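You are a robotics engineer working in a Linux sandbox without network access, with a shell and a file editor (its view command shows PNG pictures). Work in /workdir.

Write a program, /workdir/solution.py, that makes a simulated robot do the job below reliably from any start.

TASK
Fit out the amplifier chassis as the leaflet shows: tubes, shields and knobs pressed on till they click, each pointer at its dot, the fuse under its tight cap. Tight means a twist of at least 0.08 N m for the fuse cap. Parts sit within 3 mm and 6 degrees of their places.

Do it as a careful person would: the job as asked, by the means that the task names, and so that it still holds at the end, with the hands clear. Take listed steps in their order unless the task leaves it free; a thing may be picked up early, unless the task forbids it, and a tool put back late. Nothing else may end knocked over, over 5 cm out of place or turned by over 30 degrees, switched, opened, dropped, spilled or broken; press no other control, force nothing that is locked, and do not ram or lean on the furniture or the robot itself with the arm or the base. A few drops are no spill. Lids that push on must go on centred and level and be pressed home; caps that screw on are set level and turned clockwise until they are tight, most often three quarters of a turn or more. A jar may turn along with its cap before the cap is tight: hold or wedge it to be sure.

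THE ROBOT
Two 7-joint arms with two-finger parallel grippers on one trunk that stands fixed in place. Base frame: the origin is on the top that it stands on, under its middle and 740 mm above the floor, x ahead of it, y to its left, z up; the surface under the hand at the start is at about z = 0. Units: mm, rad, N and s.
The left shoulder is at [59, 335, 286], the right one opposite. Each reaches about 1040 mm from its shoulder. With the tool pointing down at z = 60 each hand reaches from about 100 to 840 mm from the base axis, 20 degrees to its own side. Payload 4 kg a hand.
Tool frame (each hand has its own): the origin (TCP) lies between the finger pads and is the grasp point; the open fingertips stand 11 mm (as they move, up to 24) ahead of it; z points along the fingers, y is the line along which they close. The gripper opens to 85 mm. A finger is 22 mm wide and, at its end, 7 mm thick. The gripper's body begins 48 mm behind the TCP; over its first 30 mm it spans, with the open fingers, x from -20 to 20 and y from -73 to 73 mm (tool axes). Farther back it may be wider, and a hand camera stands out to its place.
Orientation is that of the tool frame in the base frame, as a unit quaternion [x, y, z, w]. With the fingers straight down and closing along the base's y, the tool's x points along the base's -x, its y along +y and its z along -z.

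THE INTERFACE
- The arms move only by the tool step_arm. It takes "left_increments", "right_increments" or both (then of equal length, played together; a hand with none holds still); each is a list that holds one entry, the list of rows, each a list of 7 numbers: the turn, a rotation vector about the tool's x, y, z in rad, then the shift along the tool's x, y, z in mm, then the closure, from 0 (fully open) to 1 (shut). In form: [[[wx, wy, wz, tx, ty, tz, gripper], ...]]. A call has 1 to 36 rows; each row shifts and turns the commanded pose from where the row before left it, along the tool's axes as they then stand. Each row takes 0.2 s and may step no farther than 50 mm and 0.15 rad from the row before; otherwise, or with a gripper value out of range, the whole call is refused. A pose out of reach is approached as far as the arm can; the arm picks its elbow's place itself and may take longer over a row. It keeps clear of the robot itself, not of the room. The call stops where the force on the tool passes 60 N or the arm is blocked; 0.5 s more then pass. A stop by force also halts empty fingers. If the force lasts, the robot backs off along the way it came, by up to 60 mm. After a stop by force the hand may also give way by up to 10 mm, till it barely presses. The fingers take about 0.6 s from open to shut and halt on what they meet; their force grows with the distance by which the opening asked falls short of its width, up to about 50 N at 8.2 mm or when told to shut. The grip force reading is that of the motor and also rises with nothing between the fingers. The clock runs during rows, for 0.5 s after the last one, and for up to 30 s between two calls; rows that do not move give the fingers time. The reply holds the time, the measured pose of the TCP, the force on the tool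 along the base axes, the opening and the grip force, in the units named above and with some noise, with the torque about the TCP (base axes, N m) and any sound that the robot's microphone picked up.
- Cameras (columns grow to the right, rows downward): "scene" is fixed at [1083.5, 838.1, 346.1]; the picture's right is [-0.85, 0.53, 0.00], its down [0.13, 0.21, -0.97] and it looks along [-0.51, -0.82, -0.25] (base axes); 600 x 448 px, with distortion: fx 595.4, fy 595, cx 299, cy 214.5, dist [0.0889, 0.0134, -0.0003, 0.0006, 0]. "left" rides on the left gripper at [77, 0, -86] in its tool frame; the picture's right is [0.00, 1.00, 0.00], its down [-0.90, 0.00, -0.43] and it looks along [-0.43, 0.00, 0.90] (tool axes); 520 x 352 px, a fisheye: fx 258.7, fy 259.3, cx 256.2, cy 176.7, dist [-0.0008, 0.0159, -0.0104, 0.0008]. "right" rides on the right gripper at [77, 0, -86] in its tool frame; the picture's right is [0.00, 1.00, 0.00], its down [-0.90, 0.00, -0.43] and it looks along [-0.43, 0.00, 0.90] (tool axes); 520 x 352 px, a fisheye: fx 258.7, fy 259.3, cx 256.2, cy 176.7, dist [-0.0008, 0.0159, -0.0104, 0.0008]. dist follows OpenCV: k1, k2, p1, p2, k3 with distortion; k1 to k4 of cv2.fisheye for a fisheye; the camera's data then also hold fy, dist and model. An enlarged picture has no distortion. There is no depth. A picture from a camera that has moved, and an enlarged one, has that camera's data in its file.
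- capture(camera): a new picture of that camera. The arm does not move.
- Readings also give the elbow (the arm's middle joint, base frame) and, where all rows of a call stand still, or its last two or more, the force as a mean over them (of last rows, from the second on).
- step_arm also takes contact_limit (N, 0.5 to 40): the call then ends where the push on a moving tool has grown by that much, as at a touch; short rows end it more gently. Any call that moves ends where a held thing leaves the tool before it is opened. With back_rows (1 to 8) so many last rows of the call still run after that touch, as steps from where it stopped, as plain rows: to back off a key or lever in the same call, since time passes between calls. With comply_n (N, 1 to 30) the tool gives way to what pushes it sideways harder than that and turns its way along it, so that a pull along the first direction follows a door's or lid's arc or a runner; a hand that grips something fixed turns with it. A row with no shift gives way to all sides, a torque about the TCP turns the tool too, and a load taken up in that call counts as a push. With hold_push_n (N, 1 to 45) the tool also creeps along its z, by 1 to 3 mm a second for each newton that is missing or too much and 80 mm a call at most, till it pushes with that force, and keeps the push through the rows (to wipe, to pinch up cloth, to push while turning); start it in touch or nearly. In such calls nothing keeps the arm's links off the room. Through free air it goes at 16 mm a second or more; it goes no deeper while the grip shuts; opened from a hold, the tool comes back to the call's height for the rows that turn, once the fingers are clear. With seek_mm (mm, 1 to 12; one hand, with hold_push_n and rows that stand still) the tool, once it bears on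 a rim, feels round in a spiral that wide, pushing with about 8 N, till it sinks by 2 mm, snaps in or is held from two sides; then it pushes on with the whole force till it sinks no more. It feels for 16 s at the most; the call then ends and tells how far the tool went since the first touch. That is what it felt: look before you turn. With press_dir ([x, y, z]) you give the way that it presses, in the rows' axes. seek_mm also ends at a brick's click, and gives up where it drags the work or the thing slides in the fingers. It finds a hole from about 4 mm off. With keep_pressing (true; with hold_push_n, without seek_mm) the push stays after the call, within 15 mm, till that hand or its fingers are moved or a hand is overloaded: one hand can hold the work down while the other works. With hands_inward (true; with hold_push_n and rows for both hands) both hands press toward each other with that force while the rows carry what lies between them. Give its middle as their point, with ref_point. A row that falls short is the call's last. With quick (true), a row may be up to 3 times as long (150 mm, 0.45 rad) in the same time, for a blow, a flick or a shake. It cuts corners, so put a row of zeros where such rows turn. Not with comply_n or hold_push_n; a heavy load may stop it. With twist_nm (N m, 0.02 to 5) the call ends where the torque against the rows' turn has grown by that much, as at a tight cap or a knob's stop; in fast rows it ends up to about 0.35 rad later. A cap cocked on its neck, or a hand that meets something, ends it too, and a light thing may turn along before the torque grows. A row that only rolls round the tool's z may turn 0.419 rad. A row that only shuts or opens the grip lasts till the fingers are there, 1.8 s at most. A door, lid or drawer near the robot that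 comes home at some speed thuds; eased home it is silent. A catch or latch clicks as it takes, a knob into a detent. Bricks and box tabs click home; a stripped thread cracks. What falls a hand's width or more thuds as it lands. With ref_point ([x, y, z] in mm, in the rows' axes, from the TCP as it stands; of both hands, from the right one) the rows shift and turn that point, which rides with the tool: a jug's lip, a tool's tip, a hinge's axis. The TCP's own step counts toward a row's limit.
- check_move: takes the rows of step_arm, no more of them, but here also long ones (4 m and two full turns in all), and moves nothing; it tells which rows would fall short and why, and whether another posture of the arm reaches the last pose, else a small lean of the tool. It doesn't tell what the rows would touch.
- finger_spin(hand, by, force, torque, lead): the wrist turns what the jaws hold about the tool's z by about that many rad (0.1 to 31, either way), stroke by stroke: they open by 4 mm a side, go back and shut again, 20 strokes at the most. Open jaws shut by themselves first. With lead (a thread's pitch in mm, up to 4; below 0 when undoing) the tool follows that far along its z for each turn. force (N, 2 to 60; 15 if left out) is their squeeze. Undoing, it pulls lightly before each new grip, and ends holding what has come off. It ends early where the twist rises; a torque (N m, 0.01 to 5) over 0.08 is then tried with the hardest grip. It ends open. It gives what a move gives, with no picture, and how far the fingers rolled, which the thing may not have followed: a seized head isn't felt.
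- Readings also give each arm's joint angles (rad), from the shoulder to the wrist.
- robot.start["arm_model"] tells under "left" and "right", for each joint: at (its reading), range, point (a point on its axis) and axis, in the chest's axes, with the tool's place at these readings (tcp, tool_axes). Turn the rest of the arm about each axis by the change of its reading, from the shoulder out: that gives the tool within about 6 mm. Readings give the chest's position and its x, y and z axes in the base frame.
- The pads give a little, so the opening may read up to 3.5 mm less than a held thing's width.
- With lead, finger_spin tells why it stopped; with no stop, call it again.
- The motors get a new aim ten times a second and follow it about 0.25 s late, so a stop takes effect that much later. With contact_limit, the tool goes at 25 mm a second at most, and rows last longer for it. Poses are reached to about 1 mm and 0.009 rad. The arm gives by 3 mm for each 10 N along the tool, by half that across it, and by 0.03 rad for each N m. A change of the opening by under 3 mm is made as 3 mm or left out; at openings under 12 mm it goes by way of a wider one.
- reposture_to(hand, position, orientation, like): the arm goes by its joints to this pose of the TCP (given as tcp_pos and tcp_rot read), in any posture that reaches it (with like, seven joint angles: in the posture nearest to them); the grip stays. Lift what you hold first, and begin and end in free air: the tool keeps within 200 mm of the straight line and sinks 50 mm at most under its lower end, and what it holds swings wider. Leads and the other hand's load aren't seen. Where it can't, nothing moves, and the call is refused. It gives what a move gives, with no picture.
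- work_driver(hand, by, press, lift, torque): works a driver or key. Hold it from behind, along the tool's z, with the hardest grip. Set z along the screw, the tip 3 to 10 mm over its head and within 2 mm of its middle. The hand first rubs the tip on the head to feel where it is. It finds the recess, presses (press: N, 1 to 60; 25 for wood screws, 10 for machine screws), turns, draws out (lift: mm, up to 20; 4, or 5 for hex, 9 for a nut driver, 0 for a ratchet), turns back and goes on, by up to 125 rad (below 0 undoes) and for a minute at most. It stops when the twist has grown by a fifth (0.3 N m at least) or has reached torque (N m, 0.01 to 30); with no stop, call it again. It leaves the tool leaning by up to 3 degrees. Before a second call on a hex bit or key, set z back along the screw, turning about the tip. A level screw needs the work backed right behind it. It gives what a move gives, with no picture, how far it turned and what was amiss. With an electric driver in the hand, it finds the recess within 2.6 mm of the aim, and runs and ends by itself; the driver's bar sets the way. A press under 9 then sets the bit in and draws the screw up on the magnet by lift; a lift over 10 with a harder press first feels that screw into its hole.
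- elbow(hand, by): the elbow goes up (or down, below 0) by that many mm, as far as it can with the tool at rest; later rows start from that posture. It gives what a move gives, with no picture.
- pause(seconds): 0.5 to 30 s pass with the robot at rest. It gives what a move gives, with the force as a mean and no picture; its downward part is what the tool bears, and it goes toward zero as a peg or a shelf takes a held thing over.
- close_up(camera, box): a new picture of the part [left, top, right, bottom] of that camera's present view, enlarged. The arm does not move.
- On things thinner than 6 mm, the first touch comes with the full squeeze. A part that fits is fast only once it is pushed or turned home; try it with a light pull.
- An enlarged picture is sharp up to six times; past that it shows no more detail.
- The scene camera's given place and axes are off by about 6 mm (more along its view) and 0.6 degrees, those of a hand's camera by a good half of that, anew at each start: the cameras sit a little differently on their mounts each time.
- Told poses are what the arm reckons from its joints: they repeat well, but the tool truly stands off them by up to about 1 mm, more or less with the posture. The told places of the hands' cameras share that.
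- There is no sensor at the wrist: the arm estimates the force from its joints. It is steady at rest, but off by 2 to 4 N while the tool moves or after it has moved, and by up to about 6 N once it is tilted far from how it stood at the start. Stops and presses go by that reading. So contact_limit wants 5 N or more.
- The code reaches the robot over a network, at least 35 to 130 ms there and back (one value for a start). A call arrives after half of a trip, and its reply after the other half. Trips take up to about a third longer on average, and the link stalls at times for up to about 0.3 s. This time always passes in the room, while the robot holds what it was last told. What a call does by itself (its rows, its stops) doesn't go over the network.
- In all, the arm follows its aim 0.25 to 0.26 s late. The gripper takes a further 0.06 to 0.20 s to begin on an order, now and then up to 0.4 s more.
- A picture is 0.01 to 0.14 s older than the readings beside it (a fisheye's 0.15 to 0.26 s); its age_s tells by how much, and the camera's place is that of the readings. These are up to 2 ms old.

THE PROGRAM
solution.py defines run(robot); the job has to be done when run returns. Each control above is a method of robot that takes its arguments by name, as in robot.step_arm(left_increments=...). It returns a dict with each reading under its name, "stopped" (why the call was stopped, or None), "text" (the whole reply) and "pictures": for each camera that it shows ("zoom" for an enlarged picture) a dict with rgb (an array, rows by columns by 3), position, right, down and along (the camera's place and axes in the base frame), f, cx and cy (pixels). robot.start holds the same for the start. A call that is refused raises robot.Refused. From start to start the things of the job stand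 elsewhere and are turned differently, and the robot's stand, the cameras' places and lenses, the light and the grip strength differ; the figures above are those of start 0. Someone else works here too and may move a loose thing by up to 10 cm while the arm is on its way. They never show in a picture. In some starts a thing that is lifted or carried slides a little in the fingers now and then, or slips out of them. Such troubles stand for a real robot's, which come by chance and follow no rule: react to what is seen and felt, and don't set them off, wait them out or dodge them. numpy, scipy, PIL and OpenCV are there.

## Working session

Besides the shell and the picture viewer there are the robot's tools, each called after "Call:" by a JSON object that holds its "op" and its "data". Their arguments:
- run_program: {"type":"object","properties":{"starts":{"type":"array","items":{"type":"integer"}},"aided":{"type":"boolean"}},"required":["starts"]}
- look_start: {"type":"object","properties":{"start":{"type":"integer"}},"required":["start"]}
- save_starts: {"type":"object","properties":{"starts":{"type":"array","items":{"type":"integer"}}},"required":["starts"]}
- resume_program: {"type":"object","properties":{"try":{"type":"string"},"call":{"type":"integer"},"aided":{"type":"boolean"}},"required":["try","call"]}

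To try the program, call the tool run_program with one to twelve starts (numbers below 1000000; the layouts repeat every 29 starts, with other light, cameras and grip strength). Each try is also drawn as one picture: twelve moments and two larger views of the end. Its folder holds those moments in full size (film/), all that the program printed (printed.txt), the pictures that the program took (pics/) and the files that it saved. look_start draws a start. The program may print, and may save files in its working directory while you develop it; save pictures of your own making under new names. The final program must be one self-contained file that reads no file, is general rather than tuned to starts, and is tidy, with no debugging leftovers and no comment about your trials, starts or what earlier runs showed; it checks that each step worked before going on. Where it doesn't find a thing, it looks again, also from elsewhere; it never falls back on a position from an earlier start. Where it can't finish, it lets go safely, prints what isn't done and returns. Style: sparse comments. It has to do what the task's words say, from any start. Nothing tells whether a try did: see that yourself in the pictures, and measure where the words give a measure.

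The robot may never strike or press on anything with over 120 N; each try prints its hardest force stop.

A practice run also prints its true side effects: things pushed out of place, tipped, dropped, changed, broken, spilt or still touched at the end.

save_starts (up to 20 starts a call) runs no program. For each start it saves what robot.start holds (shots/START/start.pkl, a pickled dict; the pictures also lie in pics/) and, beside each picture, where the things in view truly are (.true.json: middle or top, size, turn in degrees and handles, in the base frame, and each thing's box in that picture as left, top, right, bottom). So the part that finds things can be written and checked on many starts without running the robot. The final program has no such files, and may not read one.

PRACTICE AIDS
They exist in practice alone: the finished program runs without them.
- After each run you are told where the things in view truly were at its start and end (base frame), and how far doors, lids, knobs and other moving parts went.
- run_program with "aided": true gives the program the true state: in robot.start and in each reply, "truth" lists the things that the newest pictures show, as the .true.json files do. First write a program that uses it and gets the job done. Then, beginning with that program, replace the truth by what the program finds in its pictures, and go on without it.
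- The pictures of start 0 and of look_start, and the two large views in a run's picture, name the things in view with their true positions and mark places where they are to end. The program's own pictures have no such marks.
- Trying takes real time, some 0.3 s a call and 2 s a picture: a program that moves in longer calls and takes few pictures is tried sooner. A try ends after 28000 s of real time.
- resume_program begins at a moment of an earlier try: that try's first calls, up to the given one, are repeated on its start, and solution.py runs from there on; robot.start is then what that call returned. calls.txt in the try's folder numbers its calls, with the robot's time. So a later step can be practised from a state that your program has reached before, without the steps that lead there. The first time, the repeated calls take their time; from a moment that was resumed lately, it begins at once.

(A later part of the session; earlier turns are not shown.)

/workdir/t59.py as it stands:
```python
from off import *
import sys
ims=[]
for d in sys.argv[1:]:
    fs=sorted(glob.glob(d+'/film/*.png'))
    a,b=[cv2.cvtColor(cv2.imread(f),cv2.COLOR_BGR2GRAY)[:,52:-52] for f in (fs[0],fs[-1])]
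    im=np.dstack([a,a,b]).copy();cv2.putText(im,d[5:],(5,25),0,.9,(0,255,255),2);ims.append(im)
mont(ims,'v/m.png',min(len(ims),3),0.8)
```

Call:
{"op": "run_program", "data": {"starts": [1003,1004,1005,1006]}}

```text
start 1003: the program ran to its end; ended at 1839 s after 1021 calls; force stops 0; side effects: none; picture: runs/045_start1003/film.png
truly, at the start (base frame, mm): amplifier chassis middle [665.0, 83.0, 58.0], turned 92.0 degrees; rectifier tube middle [568.0, -261.0, 17.0], turned 90.0 degrees; power tube middle [679.0, -365.0, 16.0], turned -31.0 degrees; power tube middle [583.0, -159.0, 16.0], turned -11.0 degrees; preamp tube middle [753.0, -351.0, 11.0], turned -67.0 degrees; preamp tube middle [730.0, -235.0, 41.0], turned 90.0 degrees; preamp tube middle [708.0, -136.0, 11.0], turned -173.0 degrees; tube shield middle [634.0, 326.0, 15.0], turned -164.0 degrees; tube shield middle [633.0, 398.0, 15.0], turned 158.0 degrees; tube shield middle [463.0, 429.0, 15.0], turned -11.0 degrees; fuse cap middle [776.0, 480.0, 12.0], turned -149.0 degrees; red pointer knob middle [744.0, 394.0, 9.0], turned 137.0 degrees; black pointer knob middle [805.0, 322.0, 9.0], turned -67.0 degrees; black pointer knob middle [802.0, 399.0, 9.0], turned 123.0 degrees; cream pointer knob middle [726.0, 331.0, 9.0], turned 62.0 degrees; amplifier leaflet middle [447.0, 147.0, 133.0], turned 90.0 degrees
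truly, at the end (base frame, mm): amplifier chassis middle [665.0, 83.0, 58.0], turned 92.0 degrees; cartridge fuse middle [681.0, -41.0, 71.0], turned -68.0 degrees; rectifier tube middle [611.0, 22.0, 95.0], turned -80.0 degrees; power tube middle [609.0, 81.0, 101.0], turned 150.0 degrees; power tube middle [607.0, 141.0, 101.0], turned -79.0 degrees; preamp tube middle [666.0, 113.0, 86.0], turned -68.0 degrees; preamp tube middle [668.0, 53.0, 86.0], turned 82.0 degrees; preamp tube middle [664.0, 173.0, 86.0], turned 83.0 degrees; tube shield middle [664.0, 173.0, 89.0], turned 105.0 degrees; tube shield middle [666.0, 113.0, 89.0], turned 71.0 degrees; tube shield middle [668.0, 53.0, 89.0], turned 86.0 degrees; fuse cap middle [681.0, -41.0, 81.0], turned 165.0 degrees; red pointer knob middle [726.0, -5.0, 67.0], turned 91.0 degrees; black pointer knob middle [722.0, 115.0, 67.0], turned 91.0 degrees; black pointer knob middle [724.0, 55.0, 67.0], turned 92.0 degrees; cream pointer knob middle [720.0, 175.0, 67.0], turned 92.0 degrees
Trying again: the fingers met something over the power tube.
Trying again: the fingers met something over the power tube.
All parts are fitted.

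start 1004: the program ran to its end; ended at 1415 s after 808 calls; force stops 0; side effects: none; picture: runs/045_start1004/film.png
truly, at the start (base frame, mm): amplifier chassis middle [648.0, 26.0, 58.0], turned 83.0 degrees; cartridge fuse middle [736.0, -247.0, 22.0], turned 93.0 degrees; rectifier tube middle [556.0, -260.0, 16.0], turned 15.0 degrees; power tube middle [608.0, -435.0, 16.0], turned -136.0 degrees; power tube middle [627.0, -225.0, 54.0], turned 93.0 degrees; preamp tube middle [686.0, -415.0, 11.0], turned 49.0 degrees; preamp tube middle [695.0, -279.0, 41.0], turned 93.0 degrees; preamp tube middle [692.0, -221.0, 41.0], turned 93.0 degrees; tube shield middle [582.0, 264.0, 15.0], turned 138.0 degrees; tube shield middle [522.0, 339.0, 32.0], turned 83.0 degrees; tube shield middle [472.0, 399.0, 15.0], turned 12.0 degrees; fuse cap middle [747.0, 407.0, 12.0], turned 28.0 degrees; red pointer knob middle [744.0, 347.0, 9.0], turned 113.0 degrees; black pointer knob middle [808.0, 222.0, 9.0], turned -126.0 degrees; black pointer knob middle [595.0, 351.0, 9.0], turned -172.0 degrees; cream pointer knob middle [720.0, 277.0, 9.0], turned 70.0 degrees
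truly, at the end (base frame, mm): amplifier chassis middle [648.0, 26.0, 58.0], turned 83.0 degrees; rectifier tube middle [586.0, -27.0, 95.0], turned 121.0 degrees; power tube middle [600.0, 92.0, 101.0], turned -106.0 degrees; power tube middle [593.0, 33.0, 101.0], turned 123.0 degrees; preamp tube middle [647.0, -4.0, 86.0], turned 103.0 degrees; preamp tube middle [661.0, 115.0, 86.0], turned 59.0 degrees; preamp tube middle [654.0, 56.0, 86.0], turned 103.0 degrees; tube shield middle [661.0, 115.0, 89.0], turned 109.0 degrees; tube shield middle [647.0, -4.0, 89.0], turned 138.0 degrees; tube shield middle [654.0, 56.0, 89.0], turned 64.0 degrees; fuse cap middle [645.0, -99.0, 81.0], turned 32.0 degrees; red pointer knob middle [695.0, -70.0, 67.0], turned 83.0 degrees; black pointer knob middle [710.0, 49.0, 67.0], turned 83.0 degrees; black pointer knob middle [702.0, -11.0, 67.0], turned 83.0 degrees; cream pointer knob middle [717.0, 108.0, 67.0], turned 83.0 degrees; pickup leaflet middle [424.0, -480.0, 133.0], turned -90.0 degrees
All parts are fitted.

start 1005: the program ran to its end; ended at 1277 s after 731 calls; force stops 0; side effects: none; picture: runs/045_start1005/film.png
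truly, at the start (base frame, mm): amplifier chassis middle [649.0, 368.0, 58.0], turned 84.0 degrees; rectifier tube middle [636.0, 42.0, 48.0], turned 93.0 degrees; power tube middle [556.0, 31.0, 16.0], turned -159.0 degrees; power tube middle [633.0, 100.0, 54.0], turned 93.0 degrees; preamp tube middle [691.0, -90.0, 11.0], turned -3.0 degrees; preamp tube middle [701.0, 45.0, 41.0], turned 93.0 degrees; preamp tube middle [698.0, 103.0, 41.0], turned 93.0 degrees; tube shield middle [556.0, 623.0, 15.0], turned 126.0 degrees; tube shield middle [551.0, 693.0, 32.0], turned 76.0 degrees; tube shield middle [494.0, 718.0, 15.0], turned -91.0 degrees; fuse cap middle [722.0, 656.0, 12.0], turned 150.0 degrees; red pointer knob middle [627.0, 649.0, 9.0], turned 87.0 degrees; black pointer knob middle [720.0, 594.0, 9.0], turned 69.0 degrees; black pointer knob middle [732.0, 779.0, 9.0], turned 174.0 degrees; cream pointer knob middle [639.0, 602.0, 9.0], turned 175.0 degrees; amplifier leaflet middle [398.0, 418.0, 133.0], turned 90.0 degrees
truly, at the end (base frame, mm): amplifier chassis middle [649.0, 368.0, 58.0], turned 84.0 degrees; rectifier tube middle [587.0, 315.0, 95.0], turned -157.0 degrees; power tube middle [593.0, 374.0, 101.0], turned 122.0 degrees; power tube middle [600.0, 434.0, 101.0], turned 174.0 degrees; preamp tube middle [661.0, 457.0, 86.0], turned -111.0 degrees; preamp tube middle [654.0, 398.0, 86.0], turned 114.0 degrees; preamp tube middle [648.0, 338.0, 86.0], turned 123.0 degrees; tube shield middle [654.0, 398.0, 89.0], turned -77.0 degrees; tube shield middle [648.0, 338.0, 89.0], turned 41.0 degrees; tube shield middle [661.0, 457.0, 89.0], turned -87.0 degrees; fuse cap middle [647.0, 242.0, 81.0], turned 109.0 degrees;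 red pointer knob middle [697.0, 272.0, 67.0], turned 84.0 degrees; black pointer knob middle [703.0, 332.0, 67.0], turned 85.0 degrees; black pointer knob middle [710.0, 391.0, 67.0], turned 84.0 degrees; cream pointer knob middle [717.0, 451.0, 67.0], turned 84.0 degrees; amplifier leaflet middle [398.0, 418.0, 133.0], turned 90.0 degrees
truly, parts that move: teal tape mailer tuck flap turns from 90 (shut) to 0 (open) degrees: -0 at the start, -0 to -0 on the way, -0 at the end
All parts are fitted.

start 1006: the program ran to its end; ended at 1478 s after 841 calls; force stops 0; side effects: none; picture: runs/045_start1006/film.png
truly, at the start (base frame, mm): amplifier chassis middle [666.0, 73.0, 58.0], turned 90.0 degrees; cartridge fuse middle [772.0, -206.0, 22.0], turned 90.0 degrees; rectifier tube middle [665.0, -235.0, 48.0], turned 90.0 degrees; power tube middle [652.0, -368.0, 16.0], turned -9.0 degrees; power tube middle [665.0, -177.0, 54.0], turned 90.0 degrees; preamp tube middle [714.0, -340.0, 11.0], turned -156.0 degrees; preamp tube middle [730.0, -235.0, 41.0], turned 90.0 degrees; preamp tube middle [730.0, -131.0, 11.0], turned 78.0 degrees; tube shield middle [650.0, 360.0, 15.0], turned -96.0 degrees; tube shield middle [503.0, 397.0, 15.0], turned 153.0 degrees; tube shield middle [610.0, 484.0, 15.0], turned 34.0 degrees; fuse cap middle [788.0, 448.0, 12.0], turned 113.0 degrees; red pointer knob middle [595.0, 387.0, 9.0], turned 92.0 degrees; black pointer knob middle [797.0, 300.0, 9.0], turned 126.0 degrees; black pointer knob middle [756.0, 395.0, 9.0], turned 140.0 degrees; cream pointer knob middle [704.0, 320.0, 9.0], turned 61.0 degrees
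truly, at the end (base frame, mm): amplifier chassis middle [666.0, 73.0, 58.0], turned 90.0 degrees; rectifier tube middle [610.0, 13.0, 95.0], turned 90.0 degrees; power tube middle [610.0, 133.0, 101.0], turned -81.0 degrees; power tube middle [610.0, 73.0, 101.0], turned 110.0 degrees; preamp tube middle [668.0, 103.0, 86.0], turned -112.0 degrees; preamp tube middle [668.0, 43.0, 86.0], turned 71.0 degrees; preamp tube middle [668.0, 163.0, 86.0], turned -92.0 degrees; tube shield middle [668.0, 43.0, 89.0], turned 84.0 degrees; tube shield middle [668.0, 103.0, 89.0], turned 85.0 degrees; tube shield middle [668.0, 163.0, 89.0], turned 130.0 degrees; fuse cap middle [679.0, -52.0, 81.0], turned 117.0 degrees; red pointer knob middle [725.0, -17.0, 67.0], turned 89.0 degrees; black pointer knob middle [724.0, 103.0, 67.0], turned 90.0 degrees; black pointer knob middle [724.0, 43.0, 67.0], turned 90.0 degrees; cream pointer knob middle [724.0, 163.0, 67.0], turned 89.0 degrees; pickup leaflet middle [474.0, -430.0, 133.0], turned -90.0 degrees
All parts are fitted.
```

```bash
cd /workdir && md5sum solution.py && export OMP_NUM_THREADS=1 OPENBLAS_NUM_THREADS=1 && python3 t59.py runs/045_* && for d in runs/045_*; do echo == $d; cat $d/printed.txt | tail -8; done
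```

```text
b5fa8c186552eb6deaf1d443fc950513  solution.py
== runs/045_start1003
Trying again: the fingers met something over the power tube.
Trying again: the fingers met something over the power tube.
All parts are fitted.
== runs/045_start1004
All parts are fitted.
== runs/045_start1005
All parts are fitted.
== runs/045_start1006
All parts are fitted.
```

View /workdir/runs/045_start1003/film.png

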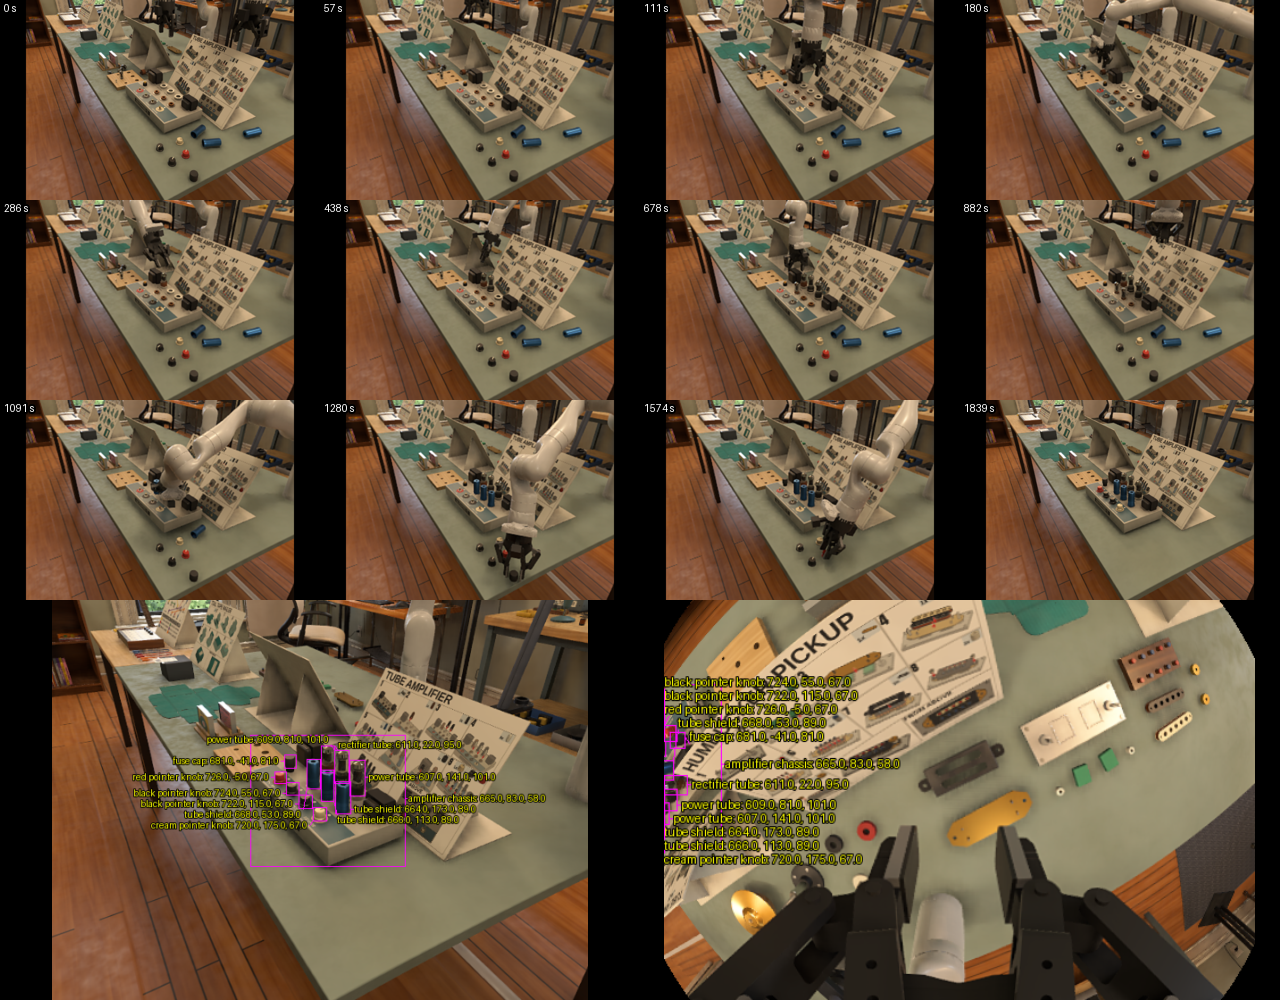

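View /workdir/v/m.png

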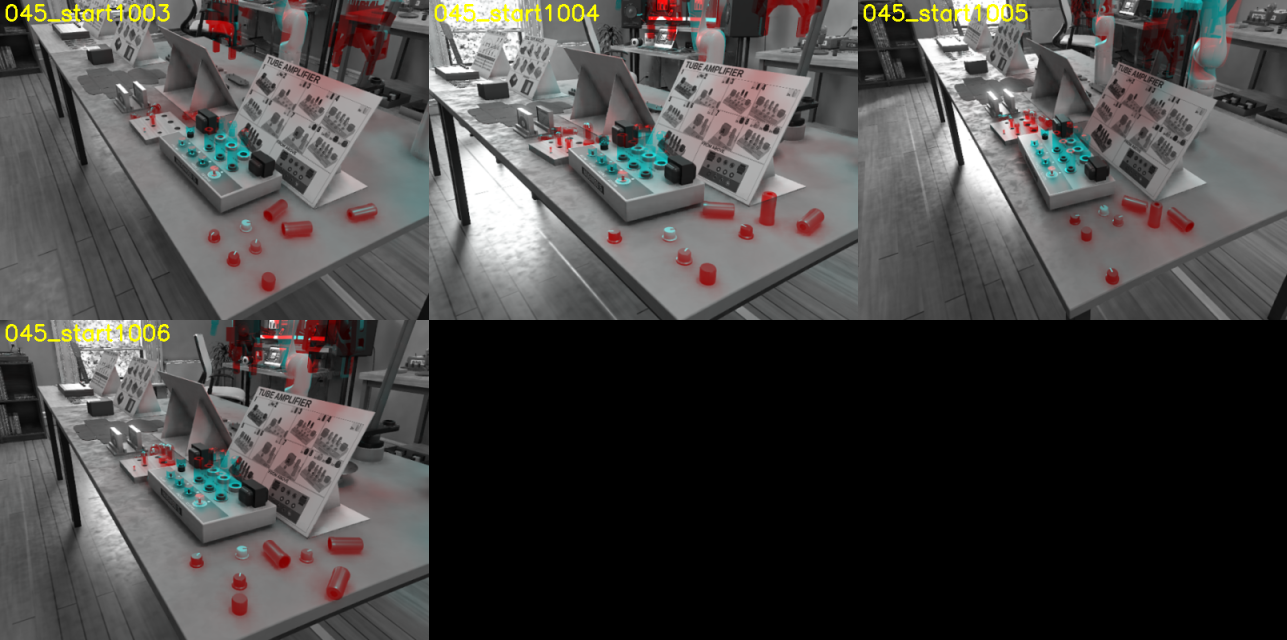

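```bash
cd /workdir && grep -n "met something" -B40 -A25 solution.py | sed -n 1,140p; head -5 runs/045_start1003/calls.txt; grep -n -i "stop\|touch\|contact" runs/045_start1003/calls.txt | head -60
```

```text
1827-        seat = self.bench.chassis @ placed(*step.place, 180, step.seated)
1828-        for part in sorted(self.bench.of_kind(step.kind), key=effort):
1829-            found = self.inspect(part)
1830-            if not found and part.score > 0.45:
1831-                self.look_round(part.middle)
1832-                raise Trouble(f'a {step.kind.name} is not where it was')
1833-            if plan := found and self.plan(found, seat, True):
1834-                return plan
1835-            pushable = found and (found.lying or found.kind.short) and found.score > 0.45
1836-            if push := pushable and plan_push(self.arms, found, self.bench):
1837-                self.push(*push)
1838-                self.look_round(found.middle)
1839-                raise Trouble(f'the {step.kind.name} was hemmed in and has been pushed aside')
1840-        self.searches.append(step)
1841-        if self.searches.count(step) > 4:
1842-            raise Impasse(f'no {step.kind.name} is to be had')
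1843-        if self.searches.count(step) > 1:
1844-            self.bench.fallen.add(step.kind)
1845-        self.search()
1846-        raise Trouble(f'no {step.kind.name} could be taken')
1847-
1848-    def push(self, arm, start, end):
1849-        self.use(arm)
1850-        arm.grip(0)
1851-        arm.travel(start + LIFT * UP, self.solids())
1852-        if arm.move(start, 5, contact_limit=9):
1853-            arm.move(end, 4, contact_limit=9)
1854-            arm.move(arm.aim + 4 * unit(start.p - end.p))
1855-        arm.rise(LIFT)
1856-
1857-    def take(self, plan):
1858-        arm, part, hold = plan.arm, plan.part, plan.hold
1859-        grasp = part.pose @ hold.tool - hold.dip * UP
1860-        self.attempts.append(part.middle)
1861-        self.use(arm)
1862-        arm.grip(hold.opening)
1863-        arm.travel(grasp + LIFT * UP, self.solids())
1864-        self.confirm(arm, part)
1865-        if not arm.move(grasp + 3 * UP, 10, contact_limit=12):
1866-            arm.shunned.append(grasp)
1867:            raise Trouble(f'the fingers met something over the {part.kind.name}')
1868-        arm.settle(grasp)
1869-        if not hold.width - 4.5 < arm.grip(0) < hold.opening - 5:
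1870-            raise Trouble(f'the fingers shut to {arm.gap:.1f} mm on the {part.kind.name}')
1871-        self.bench.loose.remove(part)
1872-        self.in_hand = centred(arm.pose.inverse() @ part.pose, part.kind, hold)
1873-        if not arm.rise(LIFT):
1874-            raise Trouble(f'what was taken for a {part.kind.name} does not come up')
1875-        self.held = plan
1876-        self.check_grip()
1877-
1878-    def confirm(self, arm, part):
1879-        """Makes sure that the part under the hand has not been moved."""
1880-        view, screens = arm.look(part.middle, 70), self.bench.screens
1881-        if view.shows(part.balls[0], screens).mean() > 0.6:
1882-            if agreement([view], part.kind, part.pose[None], 3, screens)[0][0] < 0.35 * part.score:
1883-                raise Trouble(f'the {part.kind.name} has been moved')
1884-
1885-    def gripping(self):
1886-        return self.held.arm.gap > self.held.hold.width - 4.5
1887-
1888-    def check_grip(self):
1889-        if not self.gripping():
1890-            raise Trouble(f'the {self.held.part.kind.name} slipped out')
1891-
1892-    def load(self):
--
1936-        if view.shows(chassis.apply(CHASSIS_EDGES[0]) + UP, hiding).sum() > 80:
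1937-            frame, share = fit_edges(view, chassis, CHASSIS_EDGES, hiding)
1938-            if share < 0.4 or norm(frame.p - chassis.p) > 3:
1939-                self.chassis_moved = True
1940-                raise Trouble('the chassis has been moved')
1941-
1942-    def press_in(self, step):
1943-        arm, seat, part = self.held.arm, self.held.goal, self.held.part
1944-        self.carry(seat, rise_over(step.kind))
1945-        view = arm.look(seat.p, 130)
1946-        self.check_chassis(view)
1947-        if step.kind in KNOBS:
1948-            self.in_hand = self.in_hand @ placed(0, 0, pointer_turn([view], self.load()))
1949-        heard = len(self.rig.sounds)
1950-        for inside in (step.inside, 0):
1951-            if not self.enter(seat, step.touch, inside):
1952-                break
1953-            if step.clicks and not self.rig.clicked(heard):
1954-                arm.press(46)
1955-            self.check_grip()
1956-            if self.rig.clicked(heard) if step.clicks else self.load().pose.p[2] < step.seated + 7:
1957-                return self.let_go(seat, self.bench.fitted)
1958-        if arm.rise(rise_over(step.kind)):
1959-            part.certainty = -1
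1960-            raise Trouble(f'the {step.kind.name} would not go in')
1961-        self.let_go(seat, self.bench.fitted)
1962-
1963-    def tighten(self, cap):
1964-        """Turns the cap clockwise about its axis, stroke by stroke, till several strokes running are stopped early."""
1965-        arm, hold, sweep = plan_strokes(self.arms, cap, self.bench.solids(cap))
1966-        self.use(arm)
1967-        arm.grip(hold.opening)
1968-        arm.travel(cap.pose @ hold.tool + LIFT * UP, self.solids())
1969-        stalls, most = 0, self.turned + 2 * THREAD
1970-        while stalls < (3 if self.turned > THREAD else 8):
1971-            if self.turned > most:
1972-                raise Trouble('the fuse cap does not get tight')
1973-            axis = cap.pose - min(self.turned / 360, 3) * UP
1974-            poses = [axis @ placed(0, 0, -angle) @ hold.tool for angle in np.linspace(0, sweep, int(sweep / 6) + 1)]
1975-            if not arm.move(poses[0], 10, contact_limit=12):
1976:                raise Trouble('the fingers met something over the fuse cap')
1977-            arm.settle(poses[0])
1978-            if abs(arm.grip(hold.width - 6) - hold.width) > 4:
1979-                self.dropped, self.turned = self.bench.fitted.pop(), 0.
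1980-                raise Trouble('the fuse cap is not on its holder')
1981-            free = arm.follow(poses[1:], twist_nm=0.25 + 0.04 * stalls * (self.turned < THREAD))
1982-            done = wrap(poses[0].yaw - arm.pose.yaw)
1983-            self.turned, stalls = self.turned + done, 0 if free or done > 30 else stalls + 1
1984-            arm.grip(hold.opening)
1985-            arm.follow([pose for pose in poses if wrap(poses[0].yaw - pose.yaw) < done][:0:-1])
1986-        arm.rise(LIFT)
1987-
1988-    def free_hands(self):
1989-        """Puts back what is held, or else lowers it onto whatever is under it, and gets the hands clear."""
1990-        try:
1991-            if self.held and self.gripping():
1992-                self.lay_down(self.held.part.pose)
1993-        except Trouble:
1994-            if self.held and self.gripping():
1995-                self.held.arm.move(self.held.arm.aim - self.load().floor * UP, 5, still=1, contact_limit=7)
1996-        if self.held:
1997-            self.dropped, self.held = self.load(), None
1998-        for arm in self.busy:
1999-            if arm.opening < max(arm.gap - 2, 1):
2000-                arm.grip(float(np.clip(arm.gap + 10, 30, OPEN)))
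2001-            if arm.pose.p[2] < 150:
1 1.4 s step_arm
2 2.5 s step_arm
3 10.2 s reposture_to
4 11.0 s step_arm
5 20.0 s reposture_to
```

```bash
cd /workdir && ls runs/045_start1003 && ls runs/045_start1003/pics | grep png | sed -n 1,200p | tr '\n' ' ' ; echo; sed -n 1,420p runs/045_start1003/calls.txt | awk '{printf "%s:%s:%s ", $1,$2,$4} END {print ""}' | fold -w 220
```

```text
calls.txt
film
film.png
pics
printed.txt
solution.py
000_left.png 000_right.png 000_scene.png 009_left.png 013_zoom.png 017_left.png 020_left.png 021_zoom.png 025_left.png 026_zoom.png 029_left.png 030_zoom.png 034_left.png 040_right.png 043_right.png 044_zoom.png 048_right.png 049_zoom.png 052_right.png 053_zoom.png 057_right.png 058_zoom.png 061_right.png 065_zoom.png 069_zoom.png 073_zoom.png 077_zoom.png 080_zoom.png 084_zoom.png 091_zoom.png 095_zoom.png 099_zoom.png 1007_zoom.png 1010_zoom.png 1014_zoom.png 1026_zoom.png 102_zoom.png 1047_zoom.png 1050_zoom.png 1054_zoom.png 1065_zoom.png 106_zoom.png 109_zoom.png 116_zoom.png 120_zoom.png 131_zoom.png 159_zoom.png 163_zoom.png 169_zoom.png 185_zoom.png 199_zoom.png 202_zoom.png 207_zoom.png 226_zoom.png 230_zoom.png 237_zoom.png 248_zoom.png 265_zoom.png 269_zoom.png 274_zoom.png 281_zoom.png 286_zoom.png 296_zoom.png 307_zoom.png 312_zoom.png 317_zoom.png 333_zoom.png 336_zoom.png 342_zoom.png 353_zoom.png 370_zoom.png 373_zoom.png 379_zoom.png 387_zoom.png 401_zoom.png 404_zoom.png 408_zoom.png 424_zoom.png 427_zoom.png 431_zoom.png 446_zoom.png 449_zoom.png 453_zoom.png 465_zoom.png 482_zoom.png 487_zoom.png 496_zoom.png 513_zoom.png 516_zoom.png 520_zoom.png 536_zoom.png 556_zoom.png 561_zoom.png 566_zoom.png 580_zoom.png 584_zoom.png 589_zoom.png 600_zoom.png 618_zoom.png 621_zoom.png 627_zoom.png 642_zoom.png 658_zoom.png 661_zoom.png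 665_zoom.png 679_zoom.png 683_zoom.png 689_zoom.png 702_zoom.png 722_zoom.png 725_zoom.png 729_zoom.png 737_zoom.png 748_zoom.png 751_zoom.png 755_zoom.png 767_zoom.png 907_zoom.png 910_zoom.png 914_zoom.png 927_zoom.png 945_zoom.png 948_zoom.png 952_zoom.png 963_zoom.png 985_zoom.png 988_zoom.png 992_zoom.png 
1:1.4:step_arm 2:2.5:step_arm 3:10.2:reposture_to 4:11.0:step_arm 5:20.0:reposture_to 6:20.8:step_arm 7:20.9:capture 8:25.2:reposture_to 9:26.7:step_arm 10:26.8:close_up 11:30.2:reposture_to 12:30.9:step_arm 13:31.0:capt
ure 14:33.1:reposture_to 15:33.9:step_arm 16:33.9:capture 17:34.0:close_up 18:36.7:reposture_to 19:37.5:step_arm 20:37.5:capture 21:37.6:close_up 22:39.5:reposture_to 23:40.2:step_arm 24:40.3:capture 25:40.4:close_up 26:
42.7:reposture_to 27:43.5:step_arm 28:43.6:capture 29:46.6:reposture_to 30:47.4:step_arm 31:50.8:reposture_to 32:51.6:step_arm 33:51.6:capture 34:53.9:reposture_to 35:54.6:step_arm 36:54.7:capture 37:54.8:close_up 38:57.
4:reposture_to 39:58.1:step_arm 40:58.2:capture 41:58.3:close_up 42:60.2:reposture_to 43:60.9:step_arm 44:61.0:capture 45:61.1:close_up 46:63.3:reposture_to 47:64.0:step_arm 48:64.1:capture 49:64.2:close_up 50:66.3:repos
ture_to 51:67.0:step_arm 52:67.1:capture 53:72.7:reposture_to 54:73.5:step_arm 55:73.6:close_up 56:78.0:reposture_to 57:78.7:step_arm 58:78.8:close_up 59:83.2:reposture_to 60:84.0:step_arm 61:84.0:close_up 62:88.5:repost
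ure_to 63:89.2:step_arm 64:89.3:close_up 65:91.2:reposture_to 66:92.0:step_arm 67:92.1:close_up 68:96.5:reposture_to 69:97.2:step_arm 70:97.3:close_up 71:100.0:reposture_to 72:102.3:reposture_to 73:103.1:step_arm 74:106.
2:reposture_to 75:106.9:step_arm 76:107.0:close_up 77:111.5:reposture_to 78:112.2:step_arm 79:112.3:close_up 80:116.7:reposture_to 81:117.5:step_arm 82:117.6:close_up 83:122.0:reposture_to 84:122.7:step_arm 85:122.8:clos
e_up 86:124.7:reposture_to 87:125.5:step_arm 88:125.5:close_up 89:129.9:reposture_to 90:130.7:step_arm 91:130.8:close_up 92:151.1:reposture_to 93:151.8:step_arm 94:154.8:reposture_to 95:156.6:reposture_to 96:157.4:step_a
rm 97:157.4:close_up 98:160.0:reposture_to 99:160.7:step_arm 100:160.8:close_up 101:165.4:reposture_to 102:169.4:reposture_to 103:171.1:reposture_to 104:171.9:step_arm 105:173.2:step_arm 106:176.5:reposture_to 107:179.7:
reposture_to 108:180.5:step_arm 109:180.5:close_up 110:183.0:step_arm 111:184.0:step_arm 112:185.1:step_arm 113:188.1:step_arm 114:190.1:reposture_to 115:193.4:reposture_to 116:196.7:reposture_to 117:200.0:reposture_to 1
18:203.3:reposture_to 119:205.7:reposture_to 120:206.5:step_arm 121:207.9:step_arm 122:209.8:step_arm 123:210.8:step_arm 124:211.8:step_arm 125:214.7:step_arm 126:216.9:reposture_to 127:219.2:reposture_to 128:227.8:repos
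ture_to 129:228.6:step_arm 130:231.8:reposture_to 131:233.8:reposture_to 132:234.5:step_arm 133:234.6:close_up 134:238.1:reposture_to 135:239.0:reposture_to 136:239.8:step_arm 137:239.9:close_up 138:242.4:step_arm 139:24
5.4:reposture_to 140:246.8:reposture_to 141:247.6:step_arm 142:247.6:close_up 143:250.1:step_arm 144:251.1:step_arm 145:252.3:step_arm 146:255.2:step_arm 147:257.6:reposture_to 148:259.4:reposture_to 149:261.2:reposture_
to 150:262.9:reposture_to 151:264.8:reposture_to 152:267.6:reposture_to 153:270.4:reposture_to 154:271.4:reposture_to 155:272.2:step_arm 156:272.3:close_up 157:273.7:step_arm 158:274.7:step_arm 159:277.0:step_arm 160:278
.2:step_arm 161:279.4:step_arm 162:280.8:step_arm 163:281.8:step_arm 164:282.7:step_arm 165:285.9:step_arm 166:292.8:reposture_to 167:293.9:reposture_to 168:294.7:step_arm 169:294.8:close_up 170:298.5:reposture_to 171:29
9.2:step_arm 172:299.3:close_up 173:302.9:step_arm 174:305.0:reposture_to 175:305.8:step_arm 176:305.8:close_up 177:308.4:step_arm 178:309.5:step_arm 179:310.7:step_arm 180:313.6:step_arm 181:315.9:reposture_to 182:318.9
:reposture_to 183:322.0:reposture_to 184:322.7:step_arm 185:324.1:step_arm 186:326.1:step_arm 187:327.1:step_arm 188:328.1:step_arm 189:330.9:step_arm 190:334.8:reposture_to 191:335.9:reposture_to 192:336.7:step_arm 193:
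336.8:close_up 194:339.0:reposture_to 195:340.7:reposture_to 196:341.5:step_arm 197:341.6:close_up 198:343.7:step_arm 199:349.0:reposture_to 200:352.0:reposture_to 201:353.1:reposture_to 202:353.9:step_arm 203:354.0:clos
e_up 204:356.5:step_arm 205:357.5:step_arm 206:358.6:step_arm 207:361.6:step_arm 208:363.4:reposture_to 209:365.1:reposture_to 210:366.8:reposture_to 211:368.5:reposture_to 212:370.5:reposture_to 213:371.3:step_arm 214:3
71.4:close_up 215:372.8:step_arm 216:373.8:step_arm 217:374.7:step_arm 218:377.1:step_arm 219:378.2:step_arm 220:379.4:step_arm 221:380.6:step_arm 222:382.1:step_arm 223:383.1:step_arm 224:384.3:step_arm 225:388.1:step_a
rm 226:394.3:reposture_to 227:395.8:reposture_to 228:396.5:step_arm 229:396.6:close_up 230:400.7:reposture_to 231:403.6:reposture_to 232:404.4:step_arm 233:404.4:close_up 234:407.9:step_arm 235:411.9:reposture_to 236:413
.1:reposture_to 237:413.9:step_arm 238:413.9:close_up 239:416.4:step_arm 240:419.4:step_arm 241:427.6:reposture_to 242:430.0:reposture_to 243:430.8:step_arm 244:430.9:close_up 245:434.8:reposture_to 246:437.7:reposture_t
o 247:438.5:step_arm 248:438.6:close_up 249:445.8:reposture_to 250:449.6:reposture_to 251:450.4:step_arm 252:451.2:step_arm 253:454.2:reposture_to 254:457.6:reposture_to 255:458.6:reposture_to 256:459.7:reposture_to 257:
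460.4:step_arm 258:460.5:close_up 259:462.9:step_arm 260:465.9:step_arm 261:469.6:reposture_to 262:472.4:reposture_to 263:474.8:reposture_to 264:475.5:step_arm 265:478.5:reposture_to 266:480.4:reposture_to 267:481.2:step
_arm 268:481.2:close_up 269:485.2:reposture_to 270:488.2:reposture_to 271:489.0:step_arm 272:489.0:close_up 273:493.5:step_arm 274:497.3:reposture_to 275:503.7:reposture_to 276:504.5:step_arm 277:504.5:close_up 278:507.0
:step_arm 279:508.0:step_arm 280:509.1:step_arm 281:512.1:step_arm 282:514.4:reposture_to 283:515.1:step_arm 284:516.5:step_arm 285:518.5:step_arm 286:519.5:step_arm 287:520.4:step_arm 288:523.4:step_arm 289:528.9:repost
ure_to 290:530.3:reposture_to 291:531.1:step_arm 292:531.2:close_up 293:534.5:reposture_to 294:535.3:step_arm 295:535.3:close_up 296:538.0:step_arm 297:543.1:reposture_to 298:544.0:reposture_to 299:544.8:step_arm 300:544
.8:close_up 301:547.3:step_arm 302:548.3:step_arm 303:549.5:step_arm 304:552.4:step_arm 305:554.3:reposture_to 306:556.0:reposture_to 307:558.4:reposture_to 308:560.1:reposture_to 309:563.2:reposture_to 310:563.9:step_ar
m 311:564.0:close_up 312:565.4:step_arm 313:566.4:step_arm 314:568.5:step_arm 315:573.5:step_arm 316:574.7:step_arm 317:575.9:step_arm 318:577.0:step_arm 319:578.2:step_arm 320:580.0:step_arm 321:580.9:step_arm 322:581.9
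:step_arm 323:585.1:step_arm 324:591.7:reposture_to 325:593.2:reposture_to 326:593.9:step_arm 327:594.0:close_up 328:599.9:reposture_to 329:600.6:step_arm 330:600.7:close_up 331:602.2:step_arm 332:608.5:reposture_to 333:
609.4:reposture_to 334:610.2:step_arm 335:610.2:close_up 336:612.8:step_arm 337:613.7:step_arm 338:614.9:step_arm 339:617.9:step_arm 340:621.3:reposture_to 341:622.4:reposture_to 342:623.9:step_arm 343:624.0:close_up 344
:625.5:step_arm 345:626.5:step_arm 346:628.6:step_arm 347:629.8:step_arm 348:631.0:step_arm 349:632.1:step_arm 350:633.9:step_arm 351:634.9:step_arm 352:635.8:step_arm 353:639.0:step_arm 354:641.7:reposture_to 355:642.5:
step_arm 356:642.5:close_up 357:648.7:reposture_to 358:649.4:step_arm 359:649.5:close_up 360:653.3:step_arm 361:656.8:reposture_to 362:657.5:step_arm 363:657.6:close_up 364:660.1:step_arm 365:661.1:step_arm 366:662.7:ste
p_arm 367:665.5:step_arm 368:668.2:reposture_to 369:668.9:step_arm 370:670.3:step_arm 371:672.4:step_arm 372:673.4:step_arm 373:674.3:step_arm 374:677.5:step_arm 375:682.5:reposture_to 376:684.3:reposture_to 377:685.1:st
ep_arm 378:685.1:close_up 379:691.1:reposture_to 380:691.9:step_arm 381:692.0:close_up 382:696.6:step_arm 383:699.9:reposture_to 384:700.7:step_arm 385:700.7:close_up 386:703.3:step_arm 387:704.2:step_arm 388:705.4:step_
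arm 389:708.4:step_arm 390:715.8:reposture_to 391:716.5:step_arm 392:717.9:step_arm 393:719.9:step_arm 394:720.9:step_arm 395:721.8:step_arm 396:724.6:step_arm 397:729.3:reposture_to 398:730.1:step_arm 399:730.1:close_up
 400:733.5:reposture_to 401:734.2:step_arm 402:734.3:close_up 403:736.0:step_arm 404:741.4:reposture_to 405:742.2:step_arm 406:742.2:close_up 407:744.7:step_arm 408:745.7:step_arm 409:746.9:step_arm 410:749.8:step_arm 41
1:751.7:reposture_to 412:753.4:reposture_to 413:755.3:reposture_to 414:757.0:reposture_to 415:759.1:reposture_to 416:759.9:step_arm 417:759.9:close_up 418:761.5:step_arm 419:762.5:step_arm 420:764.6:step_arm 
```

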